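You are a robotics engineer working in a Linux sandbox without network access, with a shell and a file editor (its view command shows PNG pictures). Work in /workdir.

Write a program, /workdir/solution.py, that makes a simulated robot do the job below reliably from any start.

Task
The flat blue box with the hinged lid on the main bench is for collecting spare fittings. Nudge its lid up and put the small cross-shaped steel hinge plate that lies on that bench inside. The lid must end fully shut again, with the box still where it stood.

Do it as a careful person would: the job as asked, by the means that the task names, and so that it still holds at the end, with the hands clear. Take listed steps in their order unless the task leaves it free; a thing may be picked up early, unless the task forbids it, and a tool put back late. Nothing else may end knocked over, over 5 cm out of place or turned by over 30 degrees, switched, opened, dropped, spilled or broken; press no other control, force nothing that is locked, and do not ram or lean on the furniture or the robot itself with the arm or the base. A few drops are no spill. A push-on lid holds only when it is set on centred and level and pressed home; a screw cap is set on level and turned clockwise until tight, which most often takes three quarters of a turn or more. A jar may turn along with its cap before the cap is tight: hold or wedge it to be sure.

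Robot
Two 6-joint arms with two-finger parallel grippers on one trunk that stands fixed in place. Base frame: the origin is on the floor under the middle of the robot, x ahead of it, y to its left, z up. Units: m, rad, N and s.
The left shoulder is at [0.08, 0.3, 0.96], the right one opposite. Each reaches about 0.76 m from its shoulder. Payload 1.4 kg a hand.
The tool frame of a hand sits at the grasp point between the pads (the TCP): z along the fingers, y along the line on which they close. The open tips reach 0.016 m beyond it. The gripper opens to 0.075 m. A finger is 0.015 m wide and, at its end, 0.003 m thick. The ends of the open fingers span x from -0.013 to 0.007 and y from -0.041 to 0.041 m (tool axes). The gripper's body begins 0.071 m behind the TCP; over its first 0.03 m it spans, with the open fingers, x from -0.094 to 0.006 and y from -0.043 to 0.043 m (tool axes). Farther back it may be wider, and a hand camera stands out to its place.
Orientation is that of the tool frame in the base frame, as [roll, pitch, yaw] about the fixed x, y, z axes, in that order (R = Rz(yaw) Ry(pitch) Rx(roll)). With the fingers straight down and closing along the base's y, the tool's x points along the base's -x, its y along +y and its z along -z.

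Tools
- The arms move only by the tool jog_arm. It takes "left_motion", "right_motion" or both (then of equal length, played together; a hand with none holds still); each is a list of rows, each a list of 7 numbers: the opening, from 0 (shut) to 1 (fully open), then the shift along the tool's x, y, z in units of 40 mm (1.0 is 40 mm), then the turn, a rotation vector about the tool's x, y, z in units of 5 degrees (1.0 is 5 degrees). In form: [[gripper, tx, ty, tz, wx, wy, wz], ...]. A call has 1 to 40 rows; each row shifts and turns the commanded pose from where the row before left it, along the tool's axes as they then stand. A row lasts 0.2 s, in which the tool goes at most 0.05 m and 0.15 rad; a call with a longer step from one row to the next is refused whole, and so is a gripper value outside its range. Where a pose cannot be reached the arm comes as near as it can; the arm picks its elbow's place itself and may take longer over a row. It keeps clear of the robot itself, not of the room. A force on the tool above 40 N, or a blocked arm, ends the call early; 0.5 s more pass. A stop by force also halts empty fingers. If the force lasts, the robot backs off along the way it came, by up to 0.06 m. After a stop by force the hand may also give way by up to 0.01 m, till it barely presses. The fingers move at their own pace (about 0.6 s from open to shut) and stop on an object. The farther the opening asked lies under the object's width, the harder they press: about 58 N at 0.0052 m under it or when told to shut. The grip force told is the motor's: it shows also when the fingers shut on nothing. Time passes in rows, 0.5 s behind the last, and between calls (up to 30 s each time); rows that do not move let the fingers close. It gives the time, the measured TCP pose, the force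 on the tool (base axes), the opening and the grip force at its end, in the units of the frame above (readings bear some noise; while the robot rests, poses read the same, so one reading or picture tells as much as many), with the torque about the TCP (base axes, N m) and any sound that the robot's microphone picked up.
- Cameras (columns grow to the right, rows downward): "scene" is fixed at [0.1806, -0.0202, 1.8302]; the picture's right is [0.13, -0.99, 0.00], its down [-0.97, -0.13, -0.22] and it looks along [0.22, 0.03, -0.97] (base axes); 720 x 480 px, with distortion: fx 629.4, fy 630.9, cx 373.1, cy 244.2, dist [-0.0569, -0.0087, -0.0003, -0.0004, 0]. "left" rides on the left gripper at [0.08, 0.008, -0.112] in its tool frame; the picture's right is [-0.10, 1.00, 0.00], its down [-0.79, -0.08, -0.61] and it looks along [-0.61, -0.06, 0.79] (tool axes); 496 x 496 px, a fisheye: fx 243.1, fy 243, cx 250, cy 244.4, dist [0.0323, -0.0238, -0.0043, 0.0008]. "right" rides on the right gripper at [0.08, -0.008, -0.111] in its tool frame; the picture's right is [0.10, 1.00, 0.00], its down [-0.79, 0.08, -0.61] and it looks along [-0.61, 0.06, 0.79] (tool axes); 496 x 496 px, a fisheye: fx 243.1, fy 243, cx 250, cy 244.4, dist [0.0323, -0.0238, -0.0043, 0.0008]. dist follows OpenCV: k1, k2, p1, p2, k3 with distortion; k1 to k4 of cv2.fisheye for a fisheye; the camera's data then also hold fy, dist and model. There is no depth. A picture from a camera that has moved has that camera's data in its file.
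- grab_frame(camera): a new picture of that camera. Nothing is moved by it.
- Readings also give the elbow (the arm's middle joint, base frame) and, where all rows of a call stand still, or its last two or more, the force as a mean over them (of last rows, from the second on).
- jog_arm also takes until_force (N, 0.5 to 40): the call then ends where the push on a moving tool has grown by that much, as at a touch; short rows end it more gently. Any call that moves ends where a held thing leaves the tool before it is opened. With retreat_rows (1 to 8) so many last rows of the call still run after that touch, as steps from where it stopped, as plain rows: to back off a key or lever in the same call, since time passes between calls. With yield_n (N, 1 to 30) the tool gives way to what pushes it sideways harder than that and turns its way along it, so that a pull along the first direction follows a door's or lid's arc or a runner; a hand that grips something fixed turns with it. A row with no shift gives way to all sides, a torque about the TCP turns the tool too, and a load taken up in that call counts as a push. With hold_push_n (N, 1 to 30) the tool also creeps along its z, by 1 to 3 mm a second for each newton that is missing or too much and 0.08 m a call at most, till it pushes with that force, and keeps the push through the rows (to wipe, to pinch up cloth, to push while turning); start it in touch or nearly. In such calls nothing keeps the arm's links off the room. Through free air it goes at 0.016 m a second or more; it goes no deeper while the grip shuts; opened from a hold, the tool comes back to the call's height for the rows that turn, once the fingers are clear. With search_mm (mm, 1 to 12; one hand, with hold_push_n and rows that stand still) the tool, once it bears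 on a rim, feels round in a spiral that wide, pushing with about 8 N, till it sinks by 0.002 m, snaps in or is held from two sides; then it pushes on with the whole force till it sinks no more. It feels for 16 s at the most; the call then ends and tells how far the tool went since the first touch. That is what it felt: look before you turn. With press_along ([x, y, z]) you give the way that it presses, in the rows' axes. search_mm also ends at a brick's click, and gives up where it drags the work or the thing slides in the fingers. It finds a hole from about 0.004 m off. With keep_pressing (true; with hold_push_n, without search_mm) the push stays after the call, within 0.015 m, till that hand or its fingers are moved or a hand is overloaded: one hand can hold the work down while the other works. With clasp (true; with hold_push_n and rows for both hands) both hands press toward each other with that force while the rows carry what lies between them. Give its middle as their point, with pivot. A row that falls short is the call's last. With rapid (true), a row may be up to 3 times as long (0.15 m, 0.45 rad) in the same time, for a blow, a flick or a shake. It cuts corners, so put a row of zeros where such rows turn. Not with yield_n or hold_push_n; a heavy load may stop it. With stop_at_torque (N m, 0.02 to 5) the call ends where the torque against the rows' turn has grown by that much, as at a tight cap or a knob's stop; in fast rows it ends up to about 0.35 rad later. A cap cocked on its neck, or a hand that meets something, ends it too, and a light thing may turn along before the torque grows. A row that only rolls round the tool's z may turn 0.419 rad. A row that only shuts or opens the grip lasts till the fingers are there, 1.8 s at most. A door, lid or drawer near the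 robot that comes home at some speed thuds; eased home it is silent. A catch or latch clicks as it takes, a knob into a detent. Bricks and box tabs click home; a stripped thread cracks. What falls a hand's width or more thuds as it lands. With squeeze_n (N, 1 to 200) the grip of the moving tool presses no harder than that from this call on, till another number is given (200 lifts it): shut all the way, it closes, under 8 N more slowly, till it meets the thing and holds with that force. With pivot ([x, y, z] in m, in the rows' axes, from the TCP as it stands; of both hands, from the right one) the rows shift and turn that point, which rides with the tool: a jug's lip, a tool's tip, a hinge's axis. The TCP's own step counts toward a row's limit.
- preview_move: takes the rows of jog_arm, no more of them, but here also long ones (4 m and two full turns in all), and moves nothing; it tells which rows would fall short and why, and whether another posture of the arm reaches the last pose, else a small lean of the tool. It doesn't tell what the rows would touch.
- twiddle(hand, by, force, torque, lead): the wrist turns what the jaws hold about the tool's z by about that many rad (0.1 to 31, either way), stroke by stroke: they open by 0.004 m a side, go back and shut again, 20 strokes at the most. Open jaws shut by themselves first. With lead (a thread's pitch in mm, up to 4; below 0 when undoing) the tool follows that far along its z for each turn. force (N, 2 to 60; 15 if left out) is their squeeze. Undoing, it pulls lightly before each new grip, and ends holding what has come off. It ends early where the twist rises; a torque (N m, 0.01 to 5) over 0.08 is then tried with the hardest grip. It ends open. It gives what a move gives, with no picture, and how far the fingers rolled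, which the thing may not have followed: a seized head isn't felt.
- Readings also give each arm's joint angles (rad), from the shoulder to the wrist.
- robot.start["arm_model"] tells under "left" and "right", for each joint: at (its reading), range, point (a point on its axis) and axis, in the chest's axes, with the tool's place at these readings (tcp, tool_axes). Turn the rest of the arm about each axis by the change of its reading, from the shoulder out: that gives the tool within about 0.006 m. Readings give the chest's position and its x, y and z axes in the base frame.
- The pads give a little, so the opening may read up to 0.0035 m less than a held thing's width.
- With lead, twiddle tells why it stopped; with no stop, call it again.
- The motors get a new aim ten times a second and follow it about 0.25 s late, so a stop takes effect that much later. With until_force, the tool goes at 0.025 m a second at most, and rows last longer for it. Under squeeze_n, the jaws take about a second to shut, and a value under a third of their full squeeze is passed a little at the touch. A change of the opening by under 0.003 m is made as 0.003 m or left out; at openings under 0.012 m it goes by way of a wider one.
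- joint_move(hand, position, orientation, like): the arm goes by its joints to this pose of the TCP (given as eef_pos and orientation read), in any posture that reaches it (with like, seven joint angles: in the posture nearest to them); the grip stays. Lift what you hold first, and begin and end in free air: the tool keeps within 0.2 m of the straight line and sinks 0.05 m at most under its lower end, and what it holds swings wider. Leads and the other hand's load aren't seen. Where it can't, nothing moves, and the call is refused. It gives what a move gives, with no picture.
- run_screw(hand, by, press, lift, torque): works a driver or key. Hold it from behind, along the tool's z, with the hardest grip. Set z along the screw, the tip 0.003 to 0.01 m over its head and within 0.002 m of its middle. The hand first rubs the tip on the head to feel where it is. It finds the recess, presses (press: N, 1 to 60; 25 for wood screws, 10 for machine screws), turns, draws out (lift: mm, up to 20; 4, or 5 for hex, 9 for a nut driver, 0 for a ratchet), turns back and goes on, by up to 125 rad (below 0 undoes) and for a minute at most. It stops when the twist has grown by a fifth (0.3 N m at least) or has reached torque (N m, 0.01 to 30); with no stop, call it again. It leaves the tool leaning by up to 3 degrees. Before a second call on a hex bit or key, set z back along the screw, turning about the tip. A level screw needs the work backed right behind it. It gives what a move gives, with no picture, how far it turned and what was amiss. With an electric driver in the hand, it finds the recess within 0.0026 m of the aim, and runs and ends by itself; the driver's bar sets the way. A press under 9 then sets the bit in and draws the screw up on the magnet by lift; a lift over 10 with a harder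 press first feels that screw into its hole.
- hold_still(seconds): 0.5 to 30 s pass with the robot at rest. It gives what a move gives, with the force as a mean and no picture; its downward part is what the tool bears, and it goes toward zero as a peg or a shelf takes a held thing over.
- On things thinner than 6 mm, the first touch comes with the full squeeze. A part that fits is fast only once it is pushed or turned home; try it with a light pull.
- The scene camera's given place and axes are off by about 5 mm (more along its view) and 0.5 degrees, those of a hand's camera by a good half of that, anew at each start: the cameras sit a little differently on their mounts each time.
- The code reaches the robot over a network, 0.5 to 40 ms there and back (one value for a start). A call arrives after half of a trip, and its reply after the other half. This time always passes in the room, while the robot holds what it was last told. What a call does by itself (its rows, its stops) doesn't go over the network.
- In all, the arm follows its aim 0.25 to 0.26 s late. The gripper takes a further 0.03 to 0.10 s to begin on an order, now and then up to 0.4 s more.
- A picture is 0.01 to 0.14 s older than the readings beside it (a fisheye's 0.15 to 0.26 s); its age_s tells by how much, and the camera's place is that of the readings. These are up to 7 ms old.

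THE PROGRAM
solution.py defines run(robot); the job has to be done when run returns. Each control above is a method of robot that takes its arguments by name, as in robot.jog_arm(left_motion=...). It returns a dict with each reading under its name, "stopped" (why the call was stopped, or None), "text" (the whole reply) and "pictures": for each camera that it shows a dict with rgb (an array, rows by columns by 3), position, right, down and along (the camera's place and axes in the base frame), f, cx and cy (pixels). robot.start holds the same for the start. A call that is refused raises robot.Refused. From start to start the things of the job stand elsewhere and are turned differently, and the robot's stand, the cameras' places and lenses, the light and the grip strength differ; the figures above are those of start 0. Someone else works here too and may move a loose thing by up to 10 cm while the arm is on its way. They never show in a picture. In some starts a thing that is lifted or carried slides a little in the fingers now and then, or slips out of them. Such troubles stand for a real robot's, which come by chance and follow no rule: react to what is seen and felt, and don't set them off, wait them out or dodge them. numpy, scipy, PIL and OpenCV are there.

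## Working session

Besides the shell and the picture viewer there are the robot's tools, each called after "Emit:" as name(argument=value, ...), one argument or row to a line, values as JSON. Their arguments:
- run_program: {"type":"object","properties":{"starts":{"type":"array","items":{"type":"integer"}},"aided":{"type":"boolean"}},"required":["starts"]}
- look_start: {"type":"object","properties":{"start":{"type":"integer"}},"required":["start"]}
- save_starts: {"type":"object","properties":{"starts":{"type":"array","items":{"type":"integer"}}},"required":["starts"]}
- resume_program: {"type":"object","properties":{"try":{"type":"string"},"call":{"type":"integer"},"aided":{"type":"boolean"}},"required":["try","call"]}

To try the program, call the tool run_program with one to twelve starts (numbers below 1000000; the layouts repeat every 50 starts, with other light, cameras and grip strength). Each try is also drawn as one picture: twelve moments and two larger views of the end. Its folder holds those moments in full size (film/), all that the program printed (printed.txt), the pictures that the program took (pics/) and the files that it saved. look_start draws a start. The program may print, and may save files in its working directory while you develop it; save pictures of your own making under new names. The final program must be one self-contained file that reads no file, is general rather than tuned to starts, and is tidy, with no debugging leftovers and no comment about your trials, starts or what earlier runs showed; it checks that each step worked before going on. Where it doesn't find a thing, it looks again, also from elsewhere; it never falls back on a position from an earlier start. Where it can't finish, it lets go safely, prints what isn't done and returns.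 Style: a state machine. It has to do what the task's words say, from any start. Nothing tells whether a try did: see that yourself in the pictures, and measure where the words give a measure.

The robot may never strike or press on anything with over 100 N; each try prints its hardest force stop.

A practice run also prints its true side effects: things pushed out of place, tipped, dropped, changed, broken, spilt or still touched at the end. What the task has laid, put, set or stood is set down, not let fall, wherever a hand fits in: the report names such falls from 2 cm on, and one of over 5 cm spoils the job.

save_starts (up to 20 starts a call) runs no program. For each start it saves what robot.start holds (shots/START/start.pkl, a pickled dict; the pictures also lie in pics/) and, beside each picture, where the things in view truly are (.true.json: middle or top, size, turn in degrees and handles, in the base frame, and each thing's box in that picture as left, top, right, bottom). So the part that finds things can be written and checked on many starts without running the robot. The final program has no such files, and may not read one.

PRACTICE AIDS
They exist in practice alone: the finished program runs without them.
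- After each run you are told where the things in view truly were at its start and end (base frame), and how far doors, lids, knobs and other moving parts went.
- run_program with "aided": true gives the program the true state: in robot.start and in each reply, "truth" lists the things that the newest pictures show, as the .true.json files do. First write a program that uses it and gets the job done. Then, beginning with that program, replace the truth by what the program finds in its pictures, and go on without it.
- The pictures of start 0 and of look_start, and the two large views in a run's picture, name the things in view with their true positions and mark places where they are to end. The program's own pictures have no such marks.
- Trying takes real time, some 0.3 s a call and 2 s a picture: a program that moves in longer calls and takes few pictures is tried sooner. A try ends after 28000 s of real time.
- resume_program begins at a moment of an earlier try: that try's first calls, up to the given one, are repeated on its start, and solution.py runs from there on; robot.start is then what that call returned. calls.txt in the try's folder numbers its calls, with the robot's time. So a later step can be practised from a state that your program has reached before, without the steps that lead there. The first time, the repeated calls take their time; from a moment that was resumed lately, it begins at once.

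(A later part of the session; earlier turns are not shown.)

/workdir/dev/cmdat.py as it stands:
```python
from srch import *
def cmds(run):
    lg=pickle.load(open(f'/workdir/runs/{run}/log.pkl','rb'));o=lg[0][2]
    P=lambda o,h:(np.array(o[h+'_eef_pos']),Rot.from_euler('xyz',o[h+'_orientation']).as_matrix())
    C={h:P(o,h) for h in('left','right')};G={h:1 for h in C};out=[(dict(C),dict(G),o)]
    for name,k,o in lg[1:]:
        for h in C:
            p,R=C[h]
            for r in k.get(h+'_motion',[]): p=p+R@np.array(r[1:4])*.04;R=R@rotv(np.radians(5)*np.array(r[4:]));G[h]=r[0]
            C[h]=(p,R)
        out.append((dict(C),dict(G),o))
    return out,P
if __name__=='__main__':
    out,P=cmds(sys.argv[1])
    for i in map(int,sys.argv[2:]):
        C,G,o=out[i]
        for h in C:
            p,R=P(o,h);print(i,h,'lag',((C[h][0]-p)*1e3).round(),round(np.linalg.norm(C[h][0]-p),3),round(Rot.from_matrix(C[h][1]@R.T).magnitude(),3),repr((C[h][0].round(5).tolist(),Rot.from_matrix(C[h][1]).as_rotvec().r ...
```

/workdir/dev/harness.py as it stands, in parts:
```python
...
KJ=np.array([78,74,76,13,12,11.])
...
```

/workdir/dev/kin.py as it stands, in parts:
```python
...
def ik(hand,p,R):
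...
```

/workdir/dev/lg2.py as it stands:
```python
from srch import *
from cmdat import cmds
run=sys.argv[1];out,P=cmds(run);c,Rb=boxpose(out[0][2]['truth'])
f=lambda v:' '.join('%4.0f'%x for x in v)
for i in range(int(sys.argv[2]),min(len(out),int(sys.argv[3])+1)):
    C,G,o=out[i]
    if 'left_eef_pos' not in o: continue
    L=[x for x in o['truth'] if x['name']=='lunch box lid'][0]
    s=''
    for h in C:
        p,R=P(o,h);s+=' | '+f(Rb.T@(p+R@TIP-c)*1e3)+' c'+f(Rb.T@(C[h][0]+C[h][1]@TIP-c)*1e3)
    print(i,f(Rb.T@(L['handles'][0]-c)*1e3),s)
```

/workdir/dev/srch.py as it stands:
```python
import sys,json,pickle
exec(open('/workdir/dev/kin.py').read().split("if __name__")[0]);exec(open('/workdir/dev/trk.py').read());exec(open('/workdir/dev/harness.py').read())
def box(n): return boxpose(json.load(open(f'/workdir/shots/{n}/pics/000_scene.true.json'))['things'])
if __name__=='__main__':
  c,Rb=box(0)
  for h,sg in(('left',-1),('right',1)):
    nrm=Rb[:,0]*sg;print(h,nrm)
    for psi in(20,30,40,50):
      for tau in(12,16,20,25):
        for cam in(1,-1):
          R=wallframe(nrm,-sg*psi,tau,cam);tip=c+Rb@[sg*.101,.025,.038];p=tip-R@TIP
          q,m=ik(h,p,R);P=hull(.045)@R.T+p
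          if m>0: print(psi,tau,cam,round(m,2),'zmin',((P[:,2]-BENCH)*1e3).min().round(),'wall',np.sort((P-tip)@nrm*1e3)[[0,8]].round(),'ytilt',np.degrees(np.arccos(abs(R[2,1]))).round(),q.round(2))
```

Emit:
run_program(
  starts=[138,188,238],
  aided=true,
)

```text
start 138: the program ran to its end; ended at 26 s after 25 calls; force stops 0; side effects: lunch box is still touched; lunch box lid is still touched; picture: runs/034_start138/film.png
truly, at the start (base frame, m): hinge plate middle [0.505, 0.274, 0.884], turned -70.0 degrees; lunch box top [0.479, 0.034, 0.884], turned 161.0 degrees; round knob middle [0.535, -0.238, 0.892], turned 90.0 degrees; lunch box middle [0.479, 0.034, 0.901], turned 161.0 degrees; lunch box lid middle [0.48, 0.037, 0.947], turned to -0.0 degrees (shut 0.0, open 105.0); filled trim board middle [0.7, -0.35, 0.889], turned -88.0 degrees; freshly glued block middle [0.41, 0.69, 0.905], turned -88.0 degrees; freshly glued block middle [0.47, 0.69, 0.905], turned -90.0 degrees; dark pine sample middle [0.575, 0.64, 0.89], turned -87.0 degrees; middle runner screw middle [0.74, 0.35, 0.91], slid to 0.0 (shut 0.0, open 0.014); right runner screw middle [0.74, 0.24, 0.896], slid to 0.014 (shut 0.0, open 0.014); mitred return piece middle [0.67, -0.55, 0.889], turned -90.0 degrees
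truly, at the end (base frame, m): lunch box lid middle [0.477, 0.026, 0.947], turned to 0.0 degrees (shut 0.0, open 105.0); lunch box middle [0.476, 0.024, 0.902], turned 160.0 degrees; round knob middle [0.535, -0.238, 0.892], turned 90.0 degrees; right runner screw middle [0.74, 0.24, 0.896], slid to 0.014 (shut 0.0, open 0.014); marked drawer front middle [0.74, -0.03, 0.901], turned -90.0 degrees; middle runner screw middle [0.74, 0.35, 0.91], slid to 0.0 (shut 0.0, open 0.014); filled trim board middle [0.7, -0.35, 0.889], turned -88.0 degrees; left runner screw middle [0.74, 0.46, 0.91], slid to 0.0 (shut 0.0, open 0.014)
truly, parts that move: lunch box lid turns from 0 (shut) to 105 (open) degrees: -0 at the start, -0 to -0 on the way, 0 at the end; middle runner screw slides from 0 (shut) to 14 (open) mm: 0 at the start, 0 to 0 on the way, 0 at the end; right runner screw slides from 0 (shut) to 14 (open) mm: 14 at the start, 14 to 14 on the way, 14 at the end; left runner screw slides from 0 (shut) to 14 (open) mm: 0 at the start, 0 to 0 on the way, 0 at the end
!! stopped in row 1 (left hand): the arm was blocked (hand on something outside); the commanded pose is now the measured one []
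press 36 25 lid 0.0 tilt 0 tab 1 62 51 tip -13 61 26 w75 F 0 1 -0 T 1 -1 0 
brace 33 25 lid 0.0 tilt 0 tab 1 62 51 tip -51 -81 36 w60 F -1 -1 1 T -1 -0 -1

start 188: the program ran to its end; ended at 24 s after 22 calls; force stops 0; side effects: lunch box is still touched; picture: runs/034_start188/film.png
truly, at the start (base frame, m): hinge plate middle [0.505, 0.274, 0.884], turned -70.0 degrees; lunch box top [0.479, 0.034, 0.884], turned 161.0 degrees; round knob middle [0.535, -0.238, 0.892], turned 90.0 degrees; lunch box middle [0.479, 0.034, 0.901], turned 161.0 degrees; lunch box lid middle [0.48, 0.037, 0.947], turned to -0.0 degrees (shut 0.0, open 105.0); filled trim board middle [0.7, -0.35, 0.889], turned -88.0 degrees; freshly glued block middle [0.41, 0.69, 0.905], turned -88.0 degrees; freshly glued block middle [0.47, 0.69, 0.905], turned -90.0 degrees; dark pine sample middle [0.575, 0.64, 0.89], turned -87.0 degrees; middle runner screw middle [0.74, 0.35, 0.91], slid to 0.0 (shut 0.0, open 0.014); right runner screw middle [0.74, 0.24, 0.896], slid to 0.014 (shut 0.0, open 0.014); mitred return piece middle [0.67, -0.55, 0.889], turned -90.0 degrees
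truly, at the end (base frame, m): lunch box lid middle [0.476, 0.028, 0.947], turned to -0.0 degrees (shut 0.0, open 105.0); lunch box middle [0.475, 0.026, 0.902], turned 160.0 degrees; round knob middle [0.535, -0.238, 0.892], turned 90.0 degrees; right runner screw middle [0.74, 0.24, 0.896], slid to 0.014 (shut 0.0, open 0.014); marked drawer front middle [0.74, -0.03, 0.901], turned -90.0 degrees; middle runner screw middle [0.74, 0.35, 0.91], slid to 0.0 (shut 0.0, open 0.014); filled trim board middle [0.7, -0.35, 0.889], turned -88.0 degrees; left runner screw middle [0.74, 0.46, 0.91], slid to 0.0 (shut 0.0, open 0.014)
truly, parts that move: lunch box lid turns from 0 (shut) to 105 (open) degrees: -0 at the start, -0 to -0 on the way, -0 at the end; middle runner screw slides from 0 (shut) to 14 (open) mm: 0 at the start, 0 to 0 on the way, 0 at the end; right runner screw slides from 0 (shut) to 14 (open) mm: 14 at the start, 14 to 14 on the way, 14 at the end; left runner screw slides from 0 (shut) to 14 (open) mm: 0 at the start, 0 to 0 on the way, 0 at the end
!! stopped in row 1 (left hand): the arm was blocked (hand on something outside); the commanded pose is now the measured one []
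press 35 22 lid -0.0 tilt 0 tab -0 62 51 tip -17 61 22 w75 F 0 1 0 T 1 -0 -0 
brace 34 22 lid -0.0 tilt 0 tab -0 62 51 tip -51 -77 32 w60 F 0 -1 1 T -1 -0 -1

start 238: the program ran to its end; ended at 37 s after 36 calls; force stops 0; side effects: none; picture: runs/034_start238/film.png
truly, at the start (base frame, m): hinge plate middle [0.505, 0.274, 0.884], turned -70.0 degrees; lunch box top [0.479, 0.034, 0.884], turned 161.0 degrees; round knob middle [0.535, -0.238, 0.892], turned 90.0 degrees; lunch box middle [0.479, 0.034, 0.901], turned 161.0 degrees; lunch box lid middle [0.48, 0.037, 0.947], turned to -0.0 degrees (shut 0.0, open 105.0); filled trim board middle [0.7, -0.35, 0.889], turned -88.0 degrees; freshly glued block middle [0.41, 0.69, 0.905], turned -88.0 degrees; freshly glued block middle [0.47, 0.69, 0.905], turned -90.0 degrees; dark pine sample middle [0.575, 0.64, 0.89], turned -87.0 degrees; middle runner screw middle [0.74, 0.35, 0.91], slid to 0.0 (shut 0.0, open 0.014); right runner screw middle [0.74, 0.24, 0.896], slid to 0.014 (shut 0.0, open 0.014); mitred return piece middle [0.67, -0.55, 0.889], turned -90.0 degrees
truly, at the end (base frame, m): hinge plate middle [0.422, 0.267, 0.884], turned -72.0 degrees; lunch box lid middle [0.469, 0.009, 0.947], turned to -0.0 degrees (shut 0.0, open 105.0); lunch box middle [0.468, 0.006, 0.902], turned 161.0 degrees; round knob middle [0.535, -0.238, 0.892], turned 90.0 degrees; right runner screw middle [0.74, 0.24, 0.896], slid to 0.014 (shut 0.0, open 0.014); middle runner screw middle [0.74, 0.35, 0.91], slid to 0.0 (shut 0.0, open 0.014); left runner screw middle [0.74, 0.46, 0.91], slid to 0.0 (shut 0.0, open 0.014); marked drawer front middle [0.74, -0.03, 0.901], turned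 -90.0 degrees; dark pine sample middle [0.575, 0.64, 0.89], turned -87.0 degrees; filled trim board middle [0.7, -0.35, 0.889], turned -88.0 degrees; pale pine sample middle [0.65, 0.63, 0.89], turned -90.0 degrees; freshly glued block middle [0.47, 0.69, 0.905], turned -90.0 degrees
truly, parts that move: lunch box lid turns from 0 (shut) to 105 (open) degrees: -0 at the start, -0 to -0 on the way, -0 at the end; middle runner screw slides from 0 (shut) to 14 (open) mm: 0 at the start, 0 to 0 on the way, 0 at the end; right runner screw slides from 0 (shut) to 14 (open) mm: 14 at the start, 14 to 14 on the way, 14 at the end; left runner screw slides from 0 (shut) to 14 (open) mm: 0 at the start, 0 to 0 on the way, 0 at the end
press 36 27 lid -0.0 tilt 0 tab -4 53 51 tip -26 39 33 w75 F 1 31 -2 T 3 -4 -1 
brace 36 27 lid -0.0 tilt 0 tab -4 53 51 tip -54 -68 27 w60 F -1 -29 10 T 1 -5 -8 
1:-0.0,0 z33 T-3,1 | 2:-0.0,0 z34 T-2,3 | 3:0.0,2 z37 T-0,4 | 4:-0.0,12 z54 T1,-3
end 31 lid -0.0 tilt 12 tab -5 43 77 tip -24 32 54 w75 F -1 29 -1 T 7 1 -3
```

```bash
cd /workdir/dev; python3 lg2.py 034_start238 18 32; python3 lg2.py 033_start238 17 32; python3 cmdat.py 034_start138 23 24 25 | cut -c1-50;python3 cmdat.py 034_start188 21 22| cut -c1-50; python3 cmdat.py 034_start238 27 28 31| cut -c1-50
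```

```text
18   -0   72   51  |  -22   73   40 c -21   73   44 |  -47  -94   73 c -48  -92   72
19   -0   72   51  |  -22   73   40 c -22   73   42 |  -47  -94   73 c -49  -94   70
20   -0   72   51  |  -23   74   38 c -23   73   40 |  -48  -94   72 c -51  -95   68
21   -0   72   51  |  -24   73   38 c -24   72   41 |  -49  -95   71 c -51  -96   67
22   -0   60   51  |  -26   57   39 c -28   50   45 |  -54  -86   69 c -54  -83   68
23   -2   58   51  |  -28   50   40 c -42    7   59 |  -56  -85   61 c -62  -61   72
24   -3   55   51  |  -29   43   41 c -59  -33   74 |  -59  -88   48 c -72  -40   75
25   -4   54   51  |  -29   38   42 c -71  -58   86 |  -61  -88   46 c -80  -26   78
26   -4   54   51  |  -29   36   42 c -76  -66   90 |  -60  -88   46 c -83  -21   79
27   -4   53   51  |  -29   35   42 c -80  -74   94 |  -61  -87   46 c -86  -17   80
28   -4   53   51  |  -29   35   42 c -79  -75  100 |  -60  -87   46 c -86  -17   80
29   -4   53   51  |  -29   35   43 c -78  -76  106 |  -60  -87   46 c -86  -17   80
30   -4   52   55  |  -28   34   46 c -77  -76  112 |  -60  -89   46 c -86  -17   80
31   -5   43   77  |  -28   27   63 c -76  -77  118 |  -60  -94   44 c -86  -17   80
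32   -1   42   51  |  -17   95   44 c -47  -19   83 |  -53 -129   42 c -68  -48   74
17   -0   72   50  |  -16   73   39 c -17   71   42 |  -32  -80   58 c -33  -80   58
18   -0   72   50  |  -16   73   39 c -17   71   42 |  -32  -80   58 c -34  -81   56
19   -0   65   51  |  -18   62   39 c -22   47   47 |  -36  -76   55 c -38  -69   56
20    0   65   51  |  -17   55   39 c -36    1   59 |  -39  -78   43 c -49  -50   54
21   -0   63   51  |  -17   48   35 c -51  -37   73 |  -39  -78   42 c -60  -34   52
22   -0   63   51  |  -18   44   31 c -64  -65   84 |  -40  -76   42 c -69  -22   51
23   -0   63   51  |  -21   43   25 c -66  -64   84 |  -40  -76   42 c -69  -22   51
24   -0   63   51  |  -22   43   26 c -69  -63   83 |  -40  -76   42 c -69  -22   51
25   -0   63   51  |  -23   44   28 c -72  -62   83 |  -40  -76   42 c -69  -22   51
26   -0   63   51  |  -23   44   30 c -74  -61   82 |  -40  -77   42 c -69  -22   51
27   -0   63   52  |  -23   45   32 c -77  -60   81 |  -40  -77   42 c -69  -22   51
28   -0   63   53  |  -22   45   34 c -79  -58   81 |  -40  -77   42 c -69  -22   51
29   -0   63   55  |  -21   45   36 c -81  -57   80 |  -40  -77   42 c -69  -22   51
30   -0   63   57  |  -21   45   38 c -84  -56   79 |  -40  -77   42 c -69  -22   51
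31   -0   63   60  |  -23   44   40 c -86  -55   78 |  -40  -76   42 c -69  -22   51
23 left lag [-74. -84.  48.] 0.122 0.413 ([0.40058
23 right lag [-7. 67. 25.] 0.072 0.293 ([0.39466, 
24 left lag [-80. -89.  52.] 0.131 0.446 ([0.39414
24 right lag [-7. 70. 25.] 0.074 0.303 ([0.3938, 0
25 left lag [ -93. -102.   61.] 0.151 0.547 ([0.38
25 right lag [-5. 79. 28.] 0.084 0.352 ([0.39308, 
21 left lag [-81. -89.  49.] 0.13 0.447 ([0.38949,
21 right lag [-6. 69. 29.] 0.075 0.307 ([0.39325, 
22 left lag [ -92. -101.   60.] 0.149 0.544 ([0.38
22 right lag [-3. 79. 33.] 0.086 0.359 ([0.39241, 
27 left lag [-79. -84.  48.] 0.125 0.439 ([0.38277
27 right lag [ 1. 73. 31.] 0.079 0.359 ([0.39174, 
28 left lag [-78. -85.  54.] 0.127 0.445 ([0.38357
28 right lag [ 1. 73. 31.] 0.079 0.359 ([0.39174, 
31 left lag [-74. -80.  51.] 0.12 0.433 ([0.38539,
31 right lag [ 2. 78. 32.] 0.085 0.389 ([0.39174, 
```

```bash
cd /workdir; cat dev/mont.py; python3 dev/mont.py dev/m0.png 4 330 runs/033_start{88,138,188,238}/fit01_right.png runs/033_start{88,138,188,238}/fit03_left.png
```

```text
import sys
from PIL import Image
# usage: mont.py out cols size files...
out,cols,size=sys.argv[1],int(sys.argv[2]),int(sys.argv[3]);F=sys.argv[4:]
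ims=[]
for f in F:
    i=Image.open(f).convert('RGB')
    if i.width==i.height: i=i.rotate(180)
    ims.append(i.resize((size,size*i.height//i.width),Image.BICUBIC))
h=max(i.height for i in ims)
im=Image.new('RGB',(size*cols,h*((len(F)+cols-1)//cols)))
for k,i in enumerate(ims): im.paste(i,(size*(k%cols),h*(k//cols)))
im.save(out)
```

View /workdir/dev/m0.png

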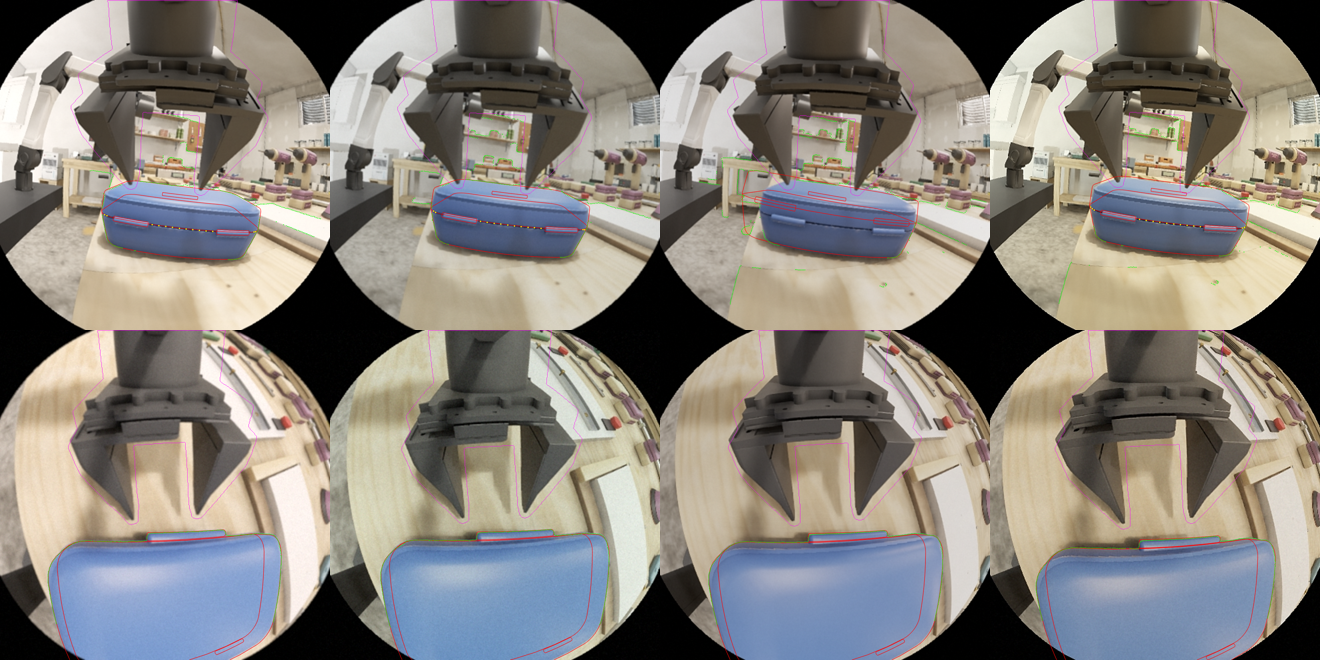

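```bash
cd /workdir/dev; cat > t2.py <<'EOF'
from cmdat import *
for run,idx in(('034_start138',(24,25)),('034_start188',(21,22)),('034_start238',(27,28,29,30)),('026_start38',(30,31)),('023_start38',(32,47,49)),('030_start38',(31,33,38,39))):
    out,P=cmds(run);prev=None
    for i in idx:
        C,G,o=out[i];h='left'
        if o['stopped']: q=np.delete(out[i-1][2][h+'_joint angles'],2);p,R=P(out[i-1][2],h)
        else: q=np.delete(o[h+'_joint angles'],2);p,R=P(o,h)
        qc=ik(h,*C[h])[0];print(run,i,'BLOCK' if o['stopped'] else 'ok   ',(qc-q).round(2),((qc-q)*KJ).round(1),round(np.linalg.norm(C[h][0]-p),3),round(Rot.from_matrix(C[h][1]@R.T).magnitude(),2),o['time_s']-out[i-1][2].get('time_s',0))
EOF
python3 t2.py
```

```text
034_start138 24 ok    [ 0.18 -0.01  0.    0.13 -0.36  0.05] [13.8 -0.4  0.1  1.8 -4.3  0.6] 0.131 0.45 0.7000000000000028
034_start138 25 BLOCK [ 0.19 -0.01  0.    0.14 -0.39  0.06] [15.  -0.4  0.3  1.9 -4.7  0.6] 0.14 0.48 1.0
034_start188 21 ok    [ 0.17 -0.01  0.01  0.12 -0.36  0.05] [13.4 -0.4  0.6  1.6 -4.4  0.5] 0.13 0.45 0.6999999999999993
034_start188 22 BLOCK [ 0.18 -0.01  0.01  0.13 -0.39  0.06] [14.4 -0.4  0.7  1.7 -4.7  0.6] 0.138 0.48 1.0
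034_start238 27 ok    [ 0.17 -0.    0.01  0.1  -0.36  0.01] [13.1 -0.2  0.9  1.4 -4.3  0.1] 0.125 0.44 0.8000000000000007
034_start238 28 ok    [ 0.17 -0.01  0.01  0.09 -0.37 -0.  ] [13.1 -1.   0.9  1.1 -4.5 -0. ] 0.127 0.45 0.6999999999999993
034_start238 29 ok    [ 0.17 -0.03  0.01  0.07 -0.38 -0.01] [13.1 -1.9  1.1  0.9 -4.6 -0.1] 0.13 0.45 0.8000000000000007
034_start238 30 ok    [ 0.17 -0.02  0.01  0.06 -0.39 -0.02] [13.  -1.8  0.6  0.8 -4.7 -0.2] 0.13 0.47 0.6999999999999993
026_start38 30 ok    [ 0.11 -0.01  0.    0.07 -0.23  0.04] [ 8.3 -0.9  0.4  0.9 -2.7  0.4] 0.084 0.28 0.8999999999999986
026_start38 31 BLOCK [ 0.17 -0.01  0.01  0.1  -0.36  0.07] [13.5 -0.8  1.   1.4 -4.3  0.7] 0.13 0.44 0.6999999999999993
023_start38 32 ok    [ 0.14 -0.01  0.    0.07 -0.31  0.03] [10.7 -0.8  0.1  0.9 -3.7  0.4] 0.106 0.39 0.8999999999999986
023_start38 47 ok    [ 0.12  0.01  0.03 -0.02 -0.38  0.03] [ 9.1  1.   2.3 -0.2 -4.5  0.3] 0.106 0.47 36.7
023_start38 49 ok    [ 0.12  0.02  0.02 -0.02 -0.38  0.03] [ 9.1  1.6  1.8 -0.3 -4.6  0.4] 0.105 0.48 38.0
030_start38 31 ok    [ 0.16 -0.01 -0.    0.08 -0.37  0.07] [12.5 -0.7 -0.3  1.  -4.5  0.7] 0.128 0.44 1.0
030_start38 33 ok    [ 0.15 -0.02  0.01  0.05 -0.4   0.04] [11.6 -1.6  0.8  0.7 -4.8  0.5] 0.127 0.47 0.6999999999999993
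030_start38 38 ok    [ 0.14 -0.01  0.02  0.02 -0.42  0.  ] [11.1 -0.9  1.8  0.3 -5.   0. ] 0.125 0.51 0.6999999999999957
030_start38 39 ok    [ 0.14 -0.02  0.03  0.04 -0.4   0.01] [11.2 -1.1  1.9  0.5 -4.8  0.1] 0.125 0.51 0.7000000000000028
```

```bash
cd /workdir; ls; ls dev; wc -l dev/*.py; cat dev/mk.sh; cat dev/kin.py
```

```text
dev
pics
runs
shots
solution.py
start0
an.py
c.png
cmdat.py
crops.py
e1.py
e10.py
e11.py
e12.py
e13.py
e14.py
e15.py
e16.py
e17.py
e18.py
e19.py
e2.py
e3.py
e4.py
e5.py
e6.py
e7.py
e8.py
e9.py
fr.py
grip.py
harness.py
kin.py
kin0.py
lg.py
lg2.py
m0.png
m1.png
m2.png
m3.png
m4.png
mk.sh
mont.py
p.png
shape.py
shape2.py
srch.py
stat1.py
stiff.py
stiff2.py
summary.py
t1.py
t2.py
tips.py
trk.py
vis0.py
   14 dev/an.py
   18 dev/cmdat.py
   18 dev/crops.py
   22 dev/e1.py
   17 dev/e10.py
   17 dev/e11.py
   18 dev/e12.py
   16 dev/e13.py
   23 dev/e14.py
   25 dev/e15.py
   13 dev/e16.py
   34 dev/e17.py
   37 dev/e18.py
   38 dev/e19.py
   26 dev/e2.py
   23 dev/e3.py
   16 dev/e4.py
   11 dev/e5.py
   10 dev/e6.py
   15 dev/e7.py
   22 dev/e8.py
   13 dev/e9.py
   12 dev/fr.py
   18 dev/grip.py
  174 dev/harness.py
   35 dev/kin.py
   17 dev/kin0.py
    8 dev/lg.py
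   12 dev/lg2.py
   13 dev/mont.py
   97 dev/shape.py
   34 dev/shape2.py
   13 dev/srch.py
   10 dev/stat1.py
   14 dev/stiff.py
   17 dev/stiff2.py
   20 dev/summary.py
    6 dev/t1.py
    8 dev/t2.py
   16 dev/tips.py
  167 dev/trk.py
   34 dev/vis0.py
 1171 total
#!/bin/bash
cd /workdir; (sed '/^if __name__/,$d' dev/kin.py; cat dev/trk.py dev/harness.py dev/$1) > solution.py
import numpy as np
from scipy.spatial.transform import Rotation as Rot
def rx(a): c,s=np.cos(a),np.sin(a); return np.array([[1,0,0],[0,c,-s],[0,s,c]])
def ry(a): c,s=np.cos(a),np.sin(a); return np.array([[c,0,s],[0,1,0],[-s,0,c]])
def rz(a): c,s=np.cos(a),np.sin(a); return np.array([[c,-s,0],[s,c,0],[0,0,1]])
R0=np.diag([-1.,1,-1])
LO=np.array([-2.583,-1.536,0.035,-1.536,0.035,-2.059]);HI=np.array([3.019,2.059,3.054,1.536,3.107,2.059])
L1=0.264;L2=np.hypot(.245,.06);A2=np.arctan2(.06,.245);L3=0.074;WT=np.array([0.044,0,0.1663])
def wrap(a): return (a+np.pi)%(2*np.pi)-np.pi
def fk(hand,q):
    s=1 if hand=='right' else -1
    b=np.array([0.06,-0.3*s,0.96]);Z=rz(s*q[0])
    sh=b+Z@[0.02,0,0];el=sh+Z@ry(q[1])@[0,0,L1]
    j5=el+Z@ry(q[1]+q[2]-np.pi/2)@[.245,0,.06]
    P=Z@ry(q[1]+q[2]+q[3]-np.pi);w=j5+P@[0,0,-L3]
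    R=P@rx(-s*(q[4]-np.pi/2))@rz(-s*q[5])@R0
    return w+R@WT,R,(sh,el,j5,w)
def ik(hand,p,R):
    s=1 if hand=='right' else -1
    w=p-R@WT-np.array([0.06,-0.3*s,0.96]);yaw=np.arctan2(w[1],w[0])
    M=rz(-yaw)@R@R0
    a6=np.arcsin(np.clip(-M[1,2],-1,1));ph=np.arctan2(M[0,2],M[2,2]);a7=np.arctan2(M[1,0],M[1,1])
    r=np.hypot(w[0],w[1])-0.02+L3*np.sin(ph);h=w[2]+L3*np.cos(ph)
    D=np.hypot(r,h);c=(D*D-L1*L1-L2*L2)/(2*L1*L2)
    if abs(c)>1: return None,-(D-L1-L2)*5
    e=np.arccos(c);q2=np.arctan2(r,h)-np.arctan2(L2*np.sin(e),L1+L2*c);q4=e+A2
    q=np.array([s*yaw,q2,q4,wrap(ph+np.pi-q2-q4),np.pi/2-s*a6,-s*a7])
    return q,min((q-LO).min(),(HI-q).min(),e)
if __name__=='__main__':
    import pickle
    d=pickle.load(open('shots/1/start.pkl','rb'))
    for h in('left','right'):
        q=np.delete(d[h+'_joint angles'],2);p,R,_=fk(h,q)
        print(p,d[h+'_eef_pos'],Rot.from_matrix(R).as_euler('xyz'),d[h+'_orientation'],ik(h,p,R),q)
        q=np.array([.3,.5,1.7,.4,1.1,-.8]);p,R,_=fk(h,q);print(ik(h,p,R))
```

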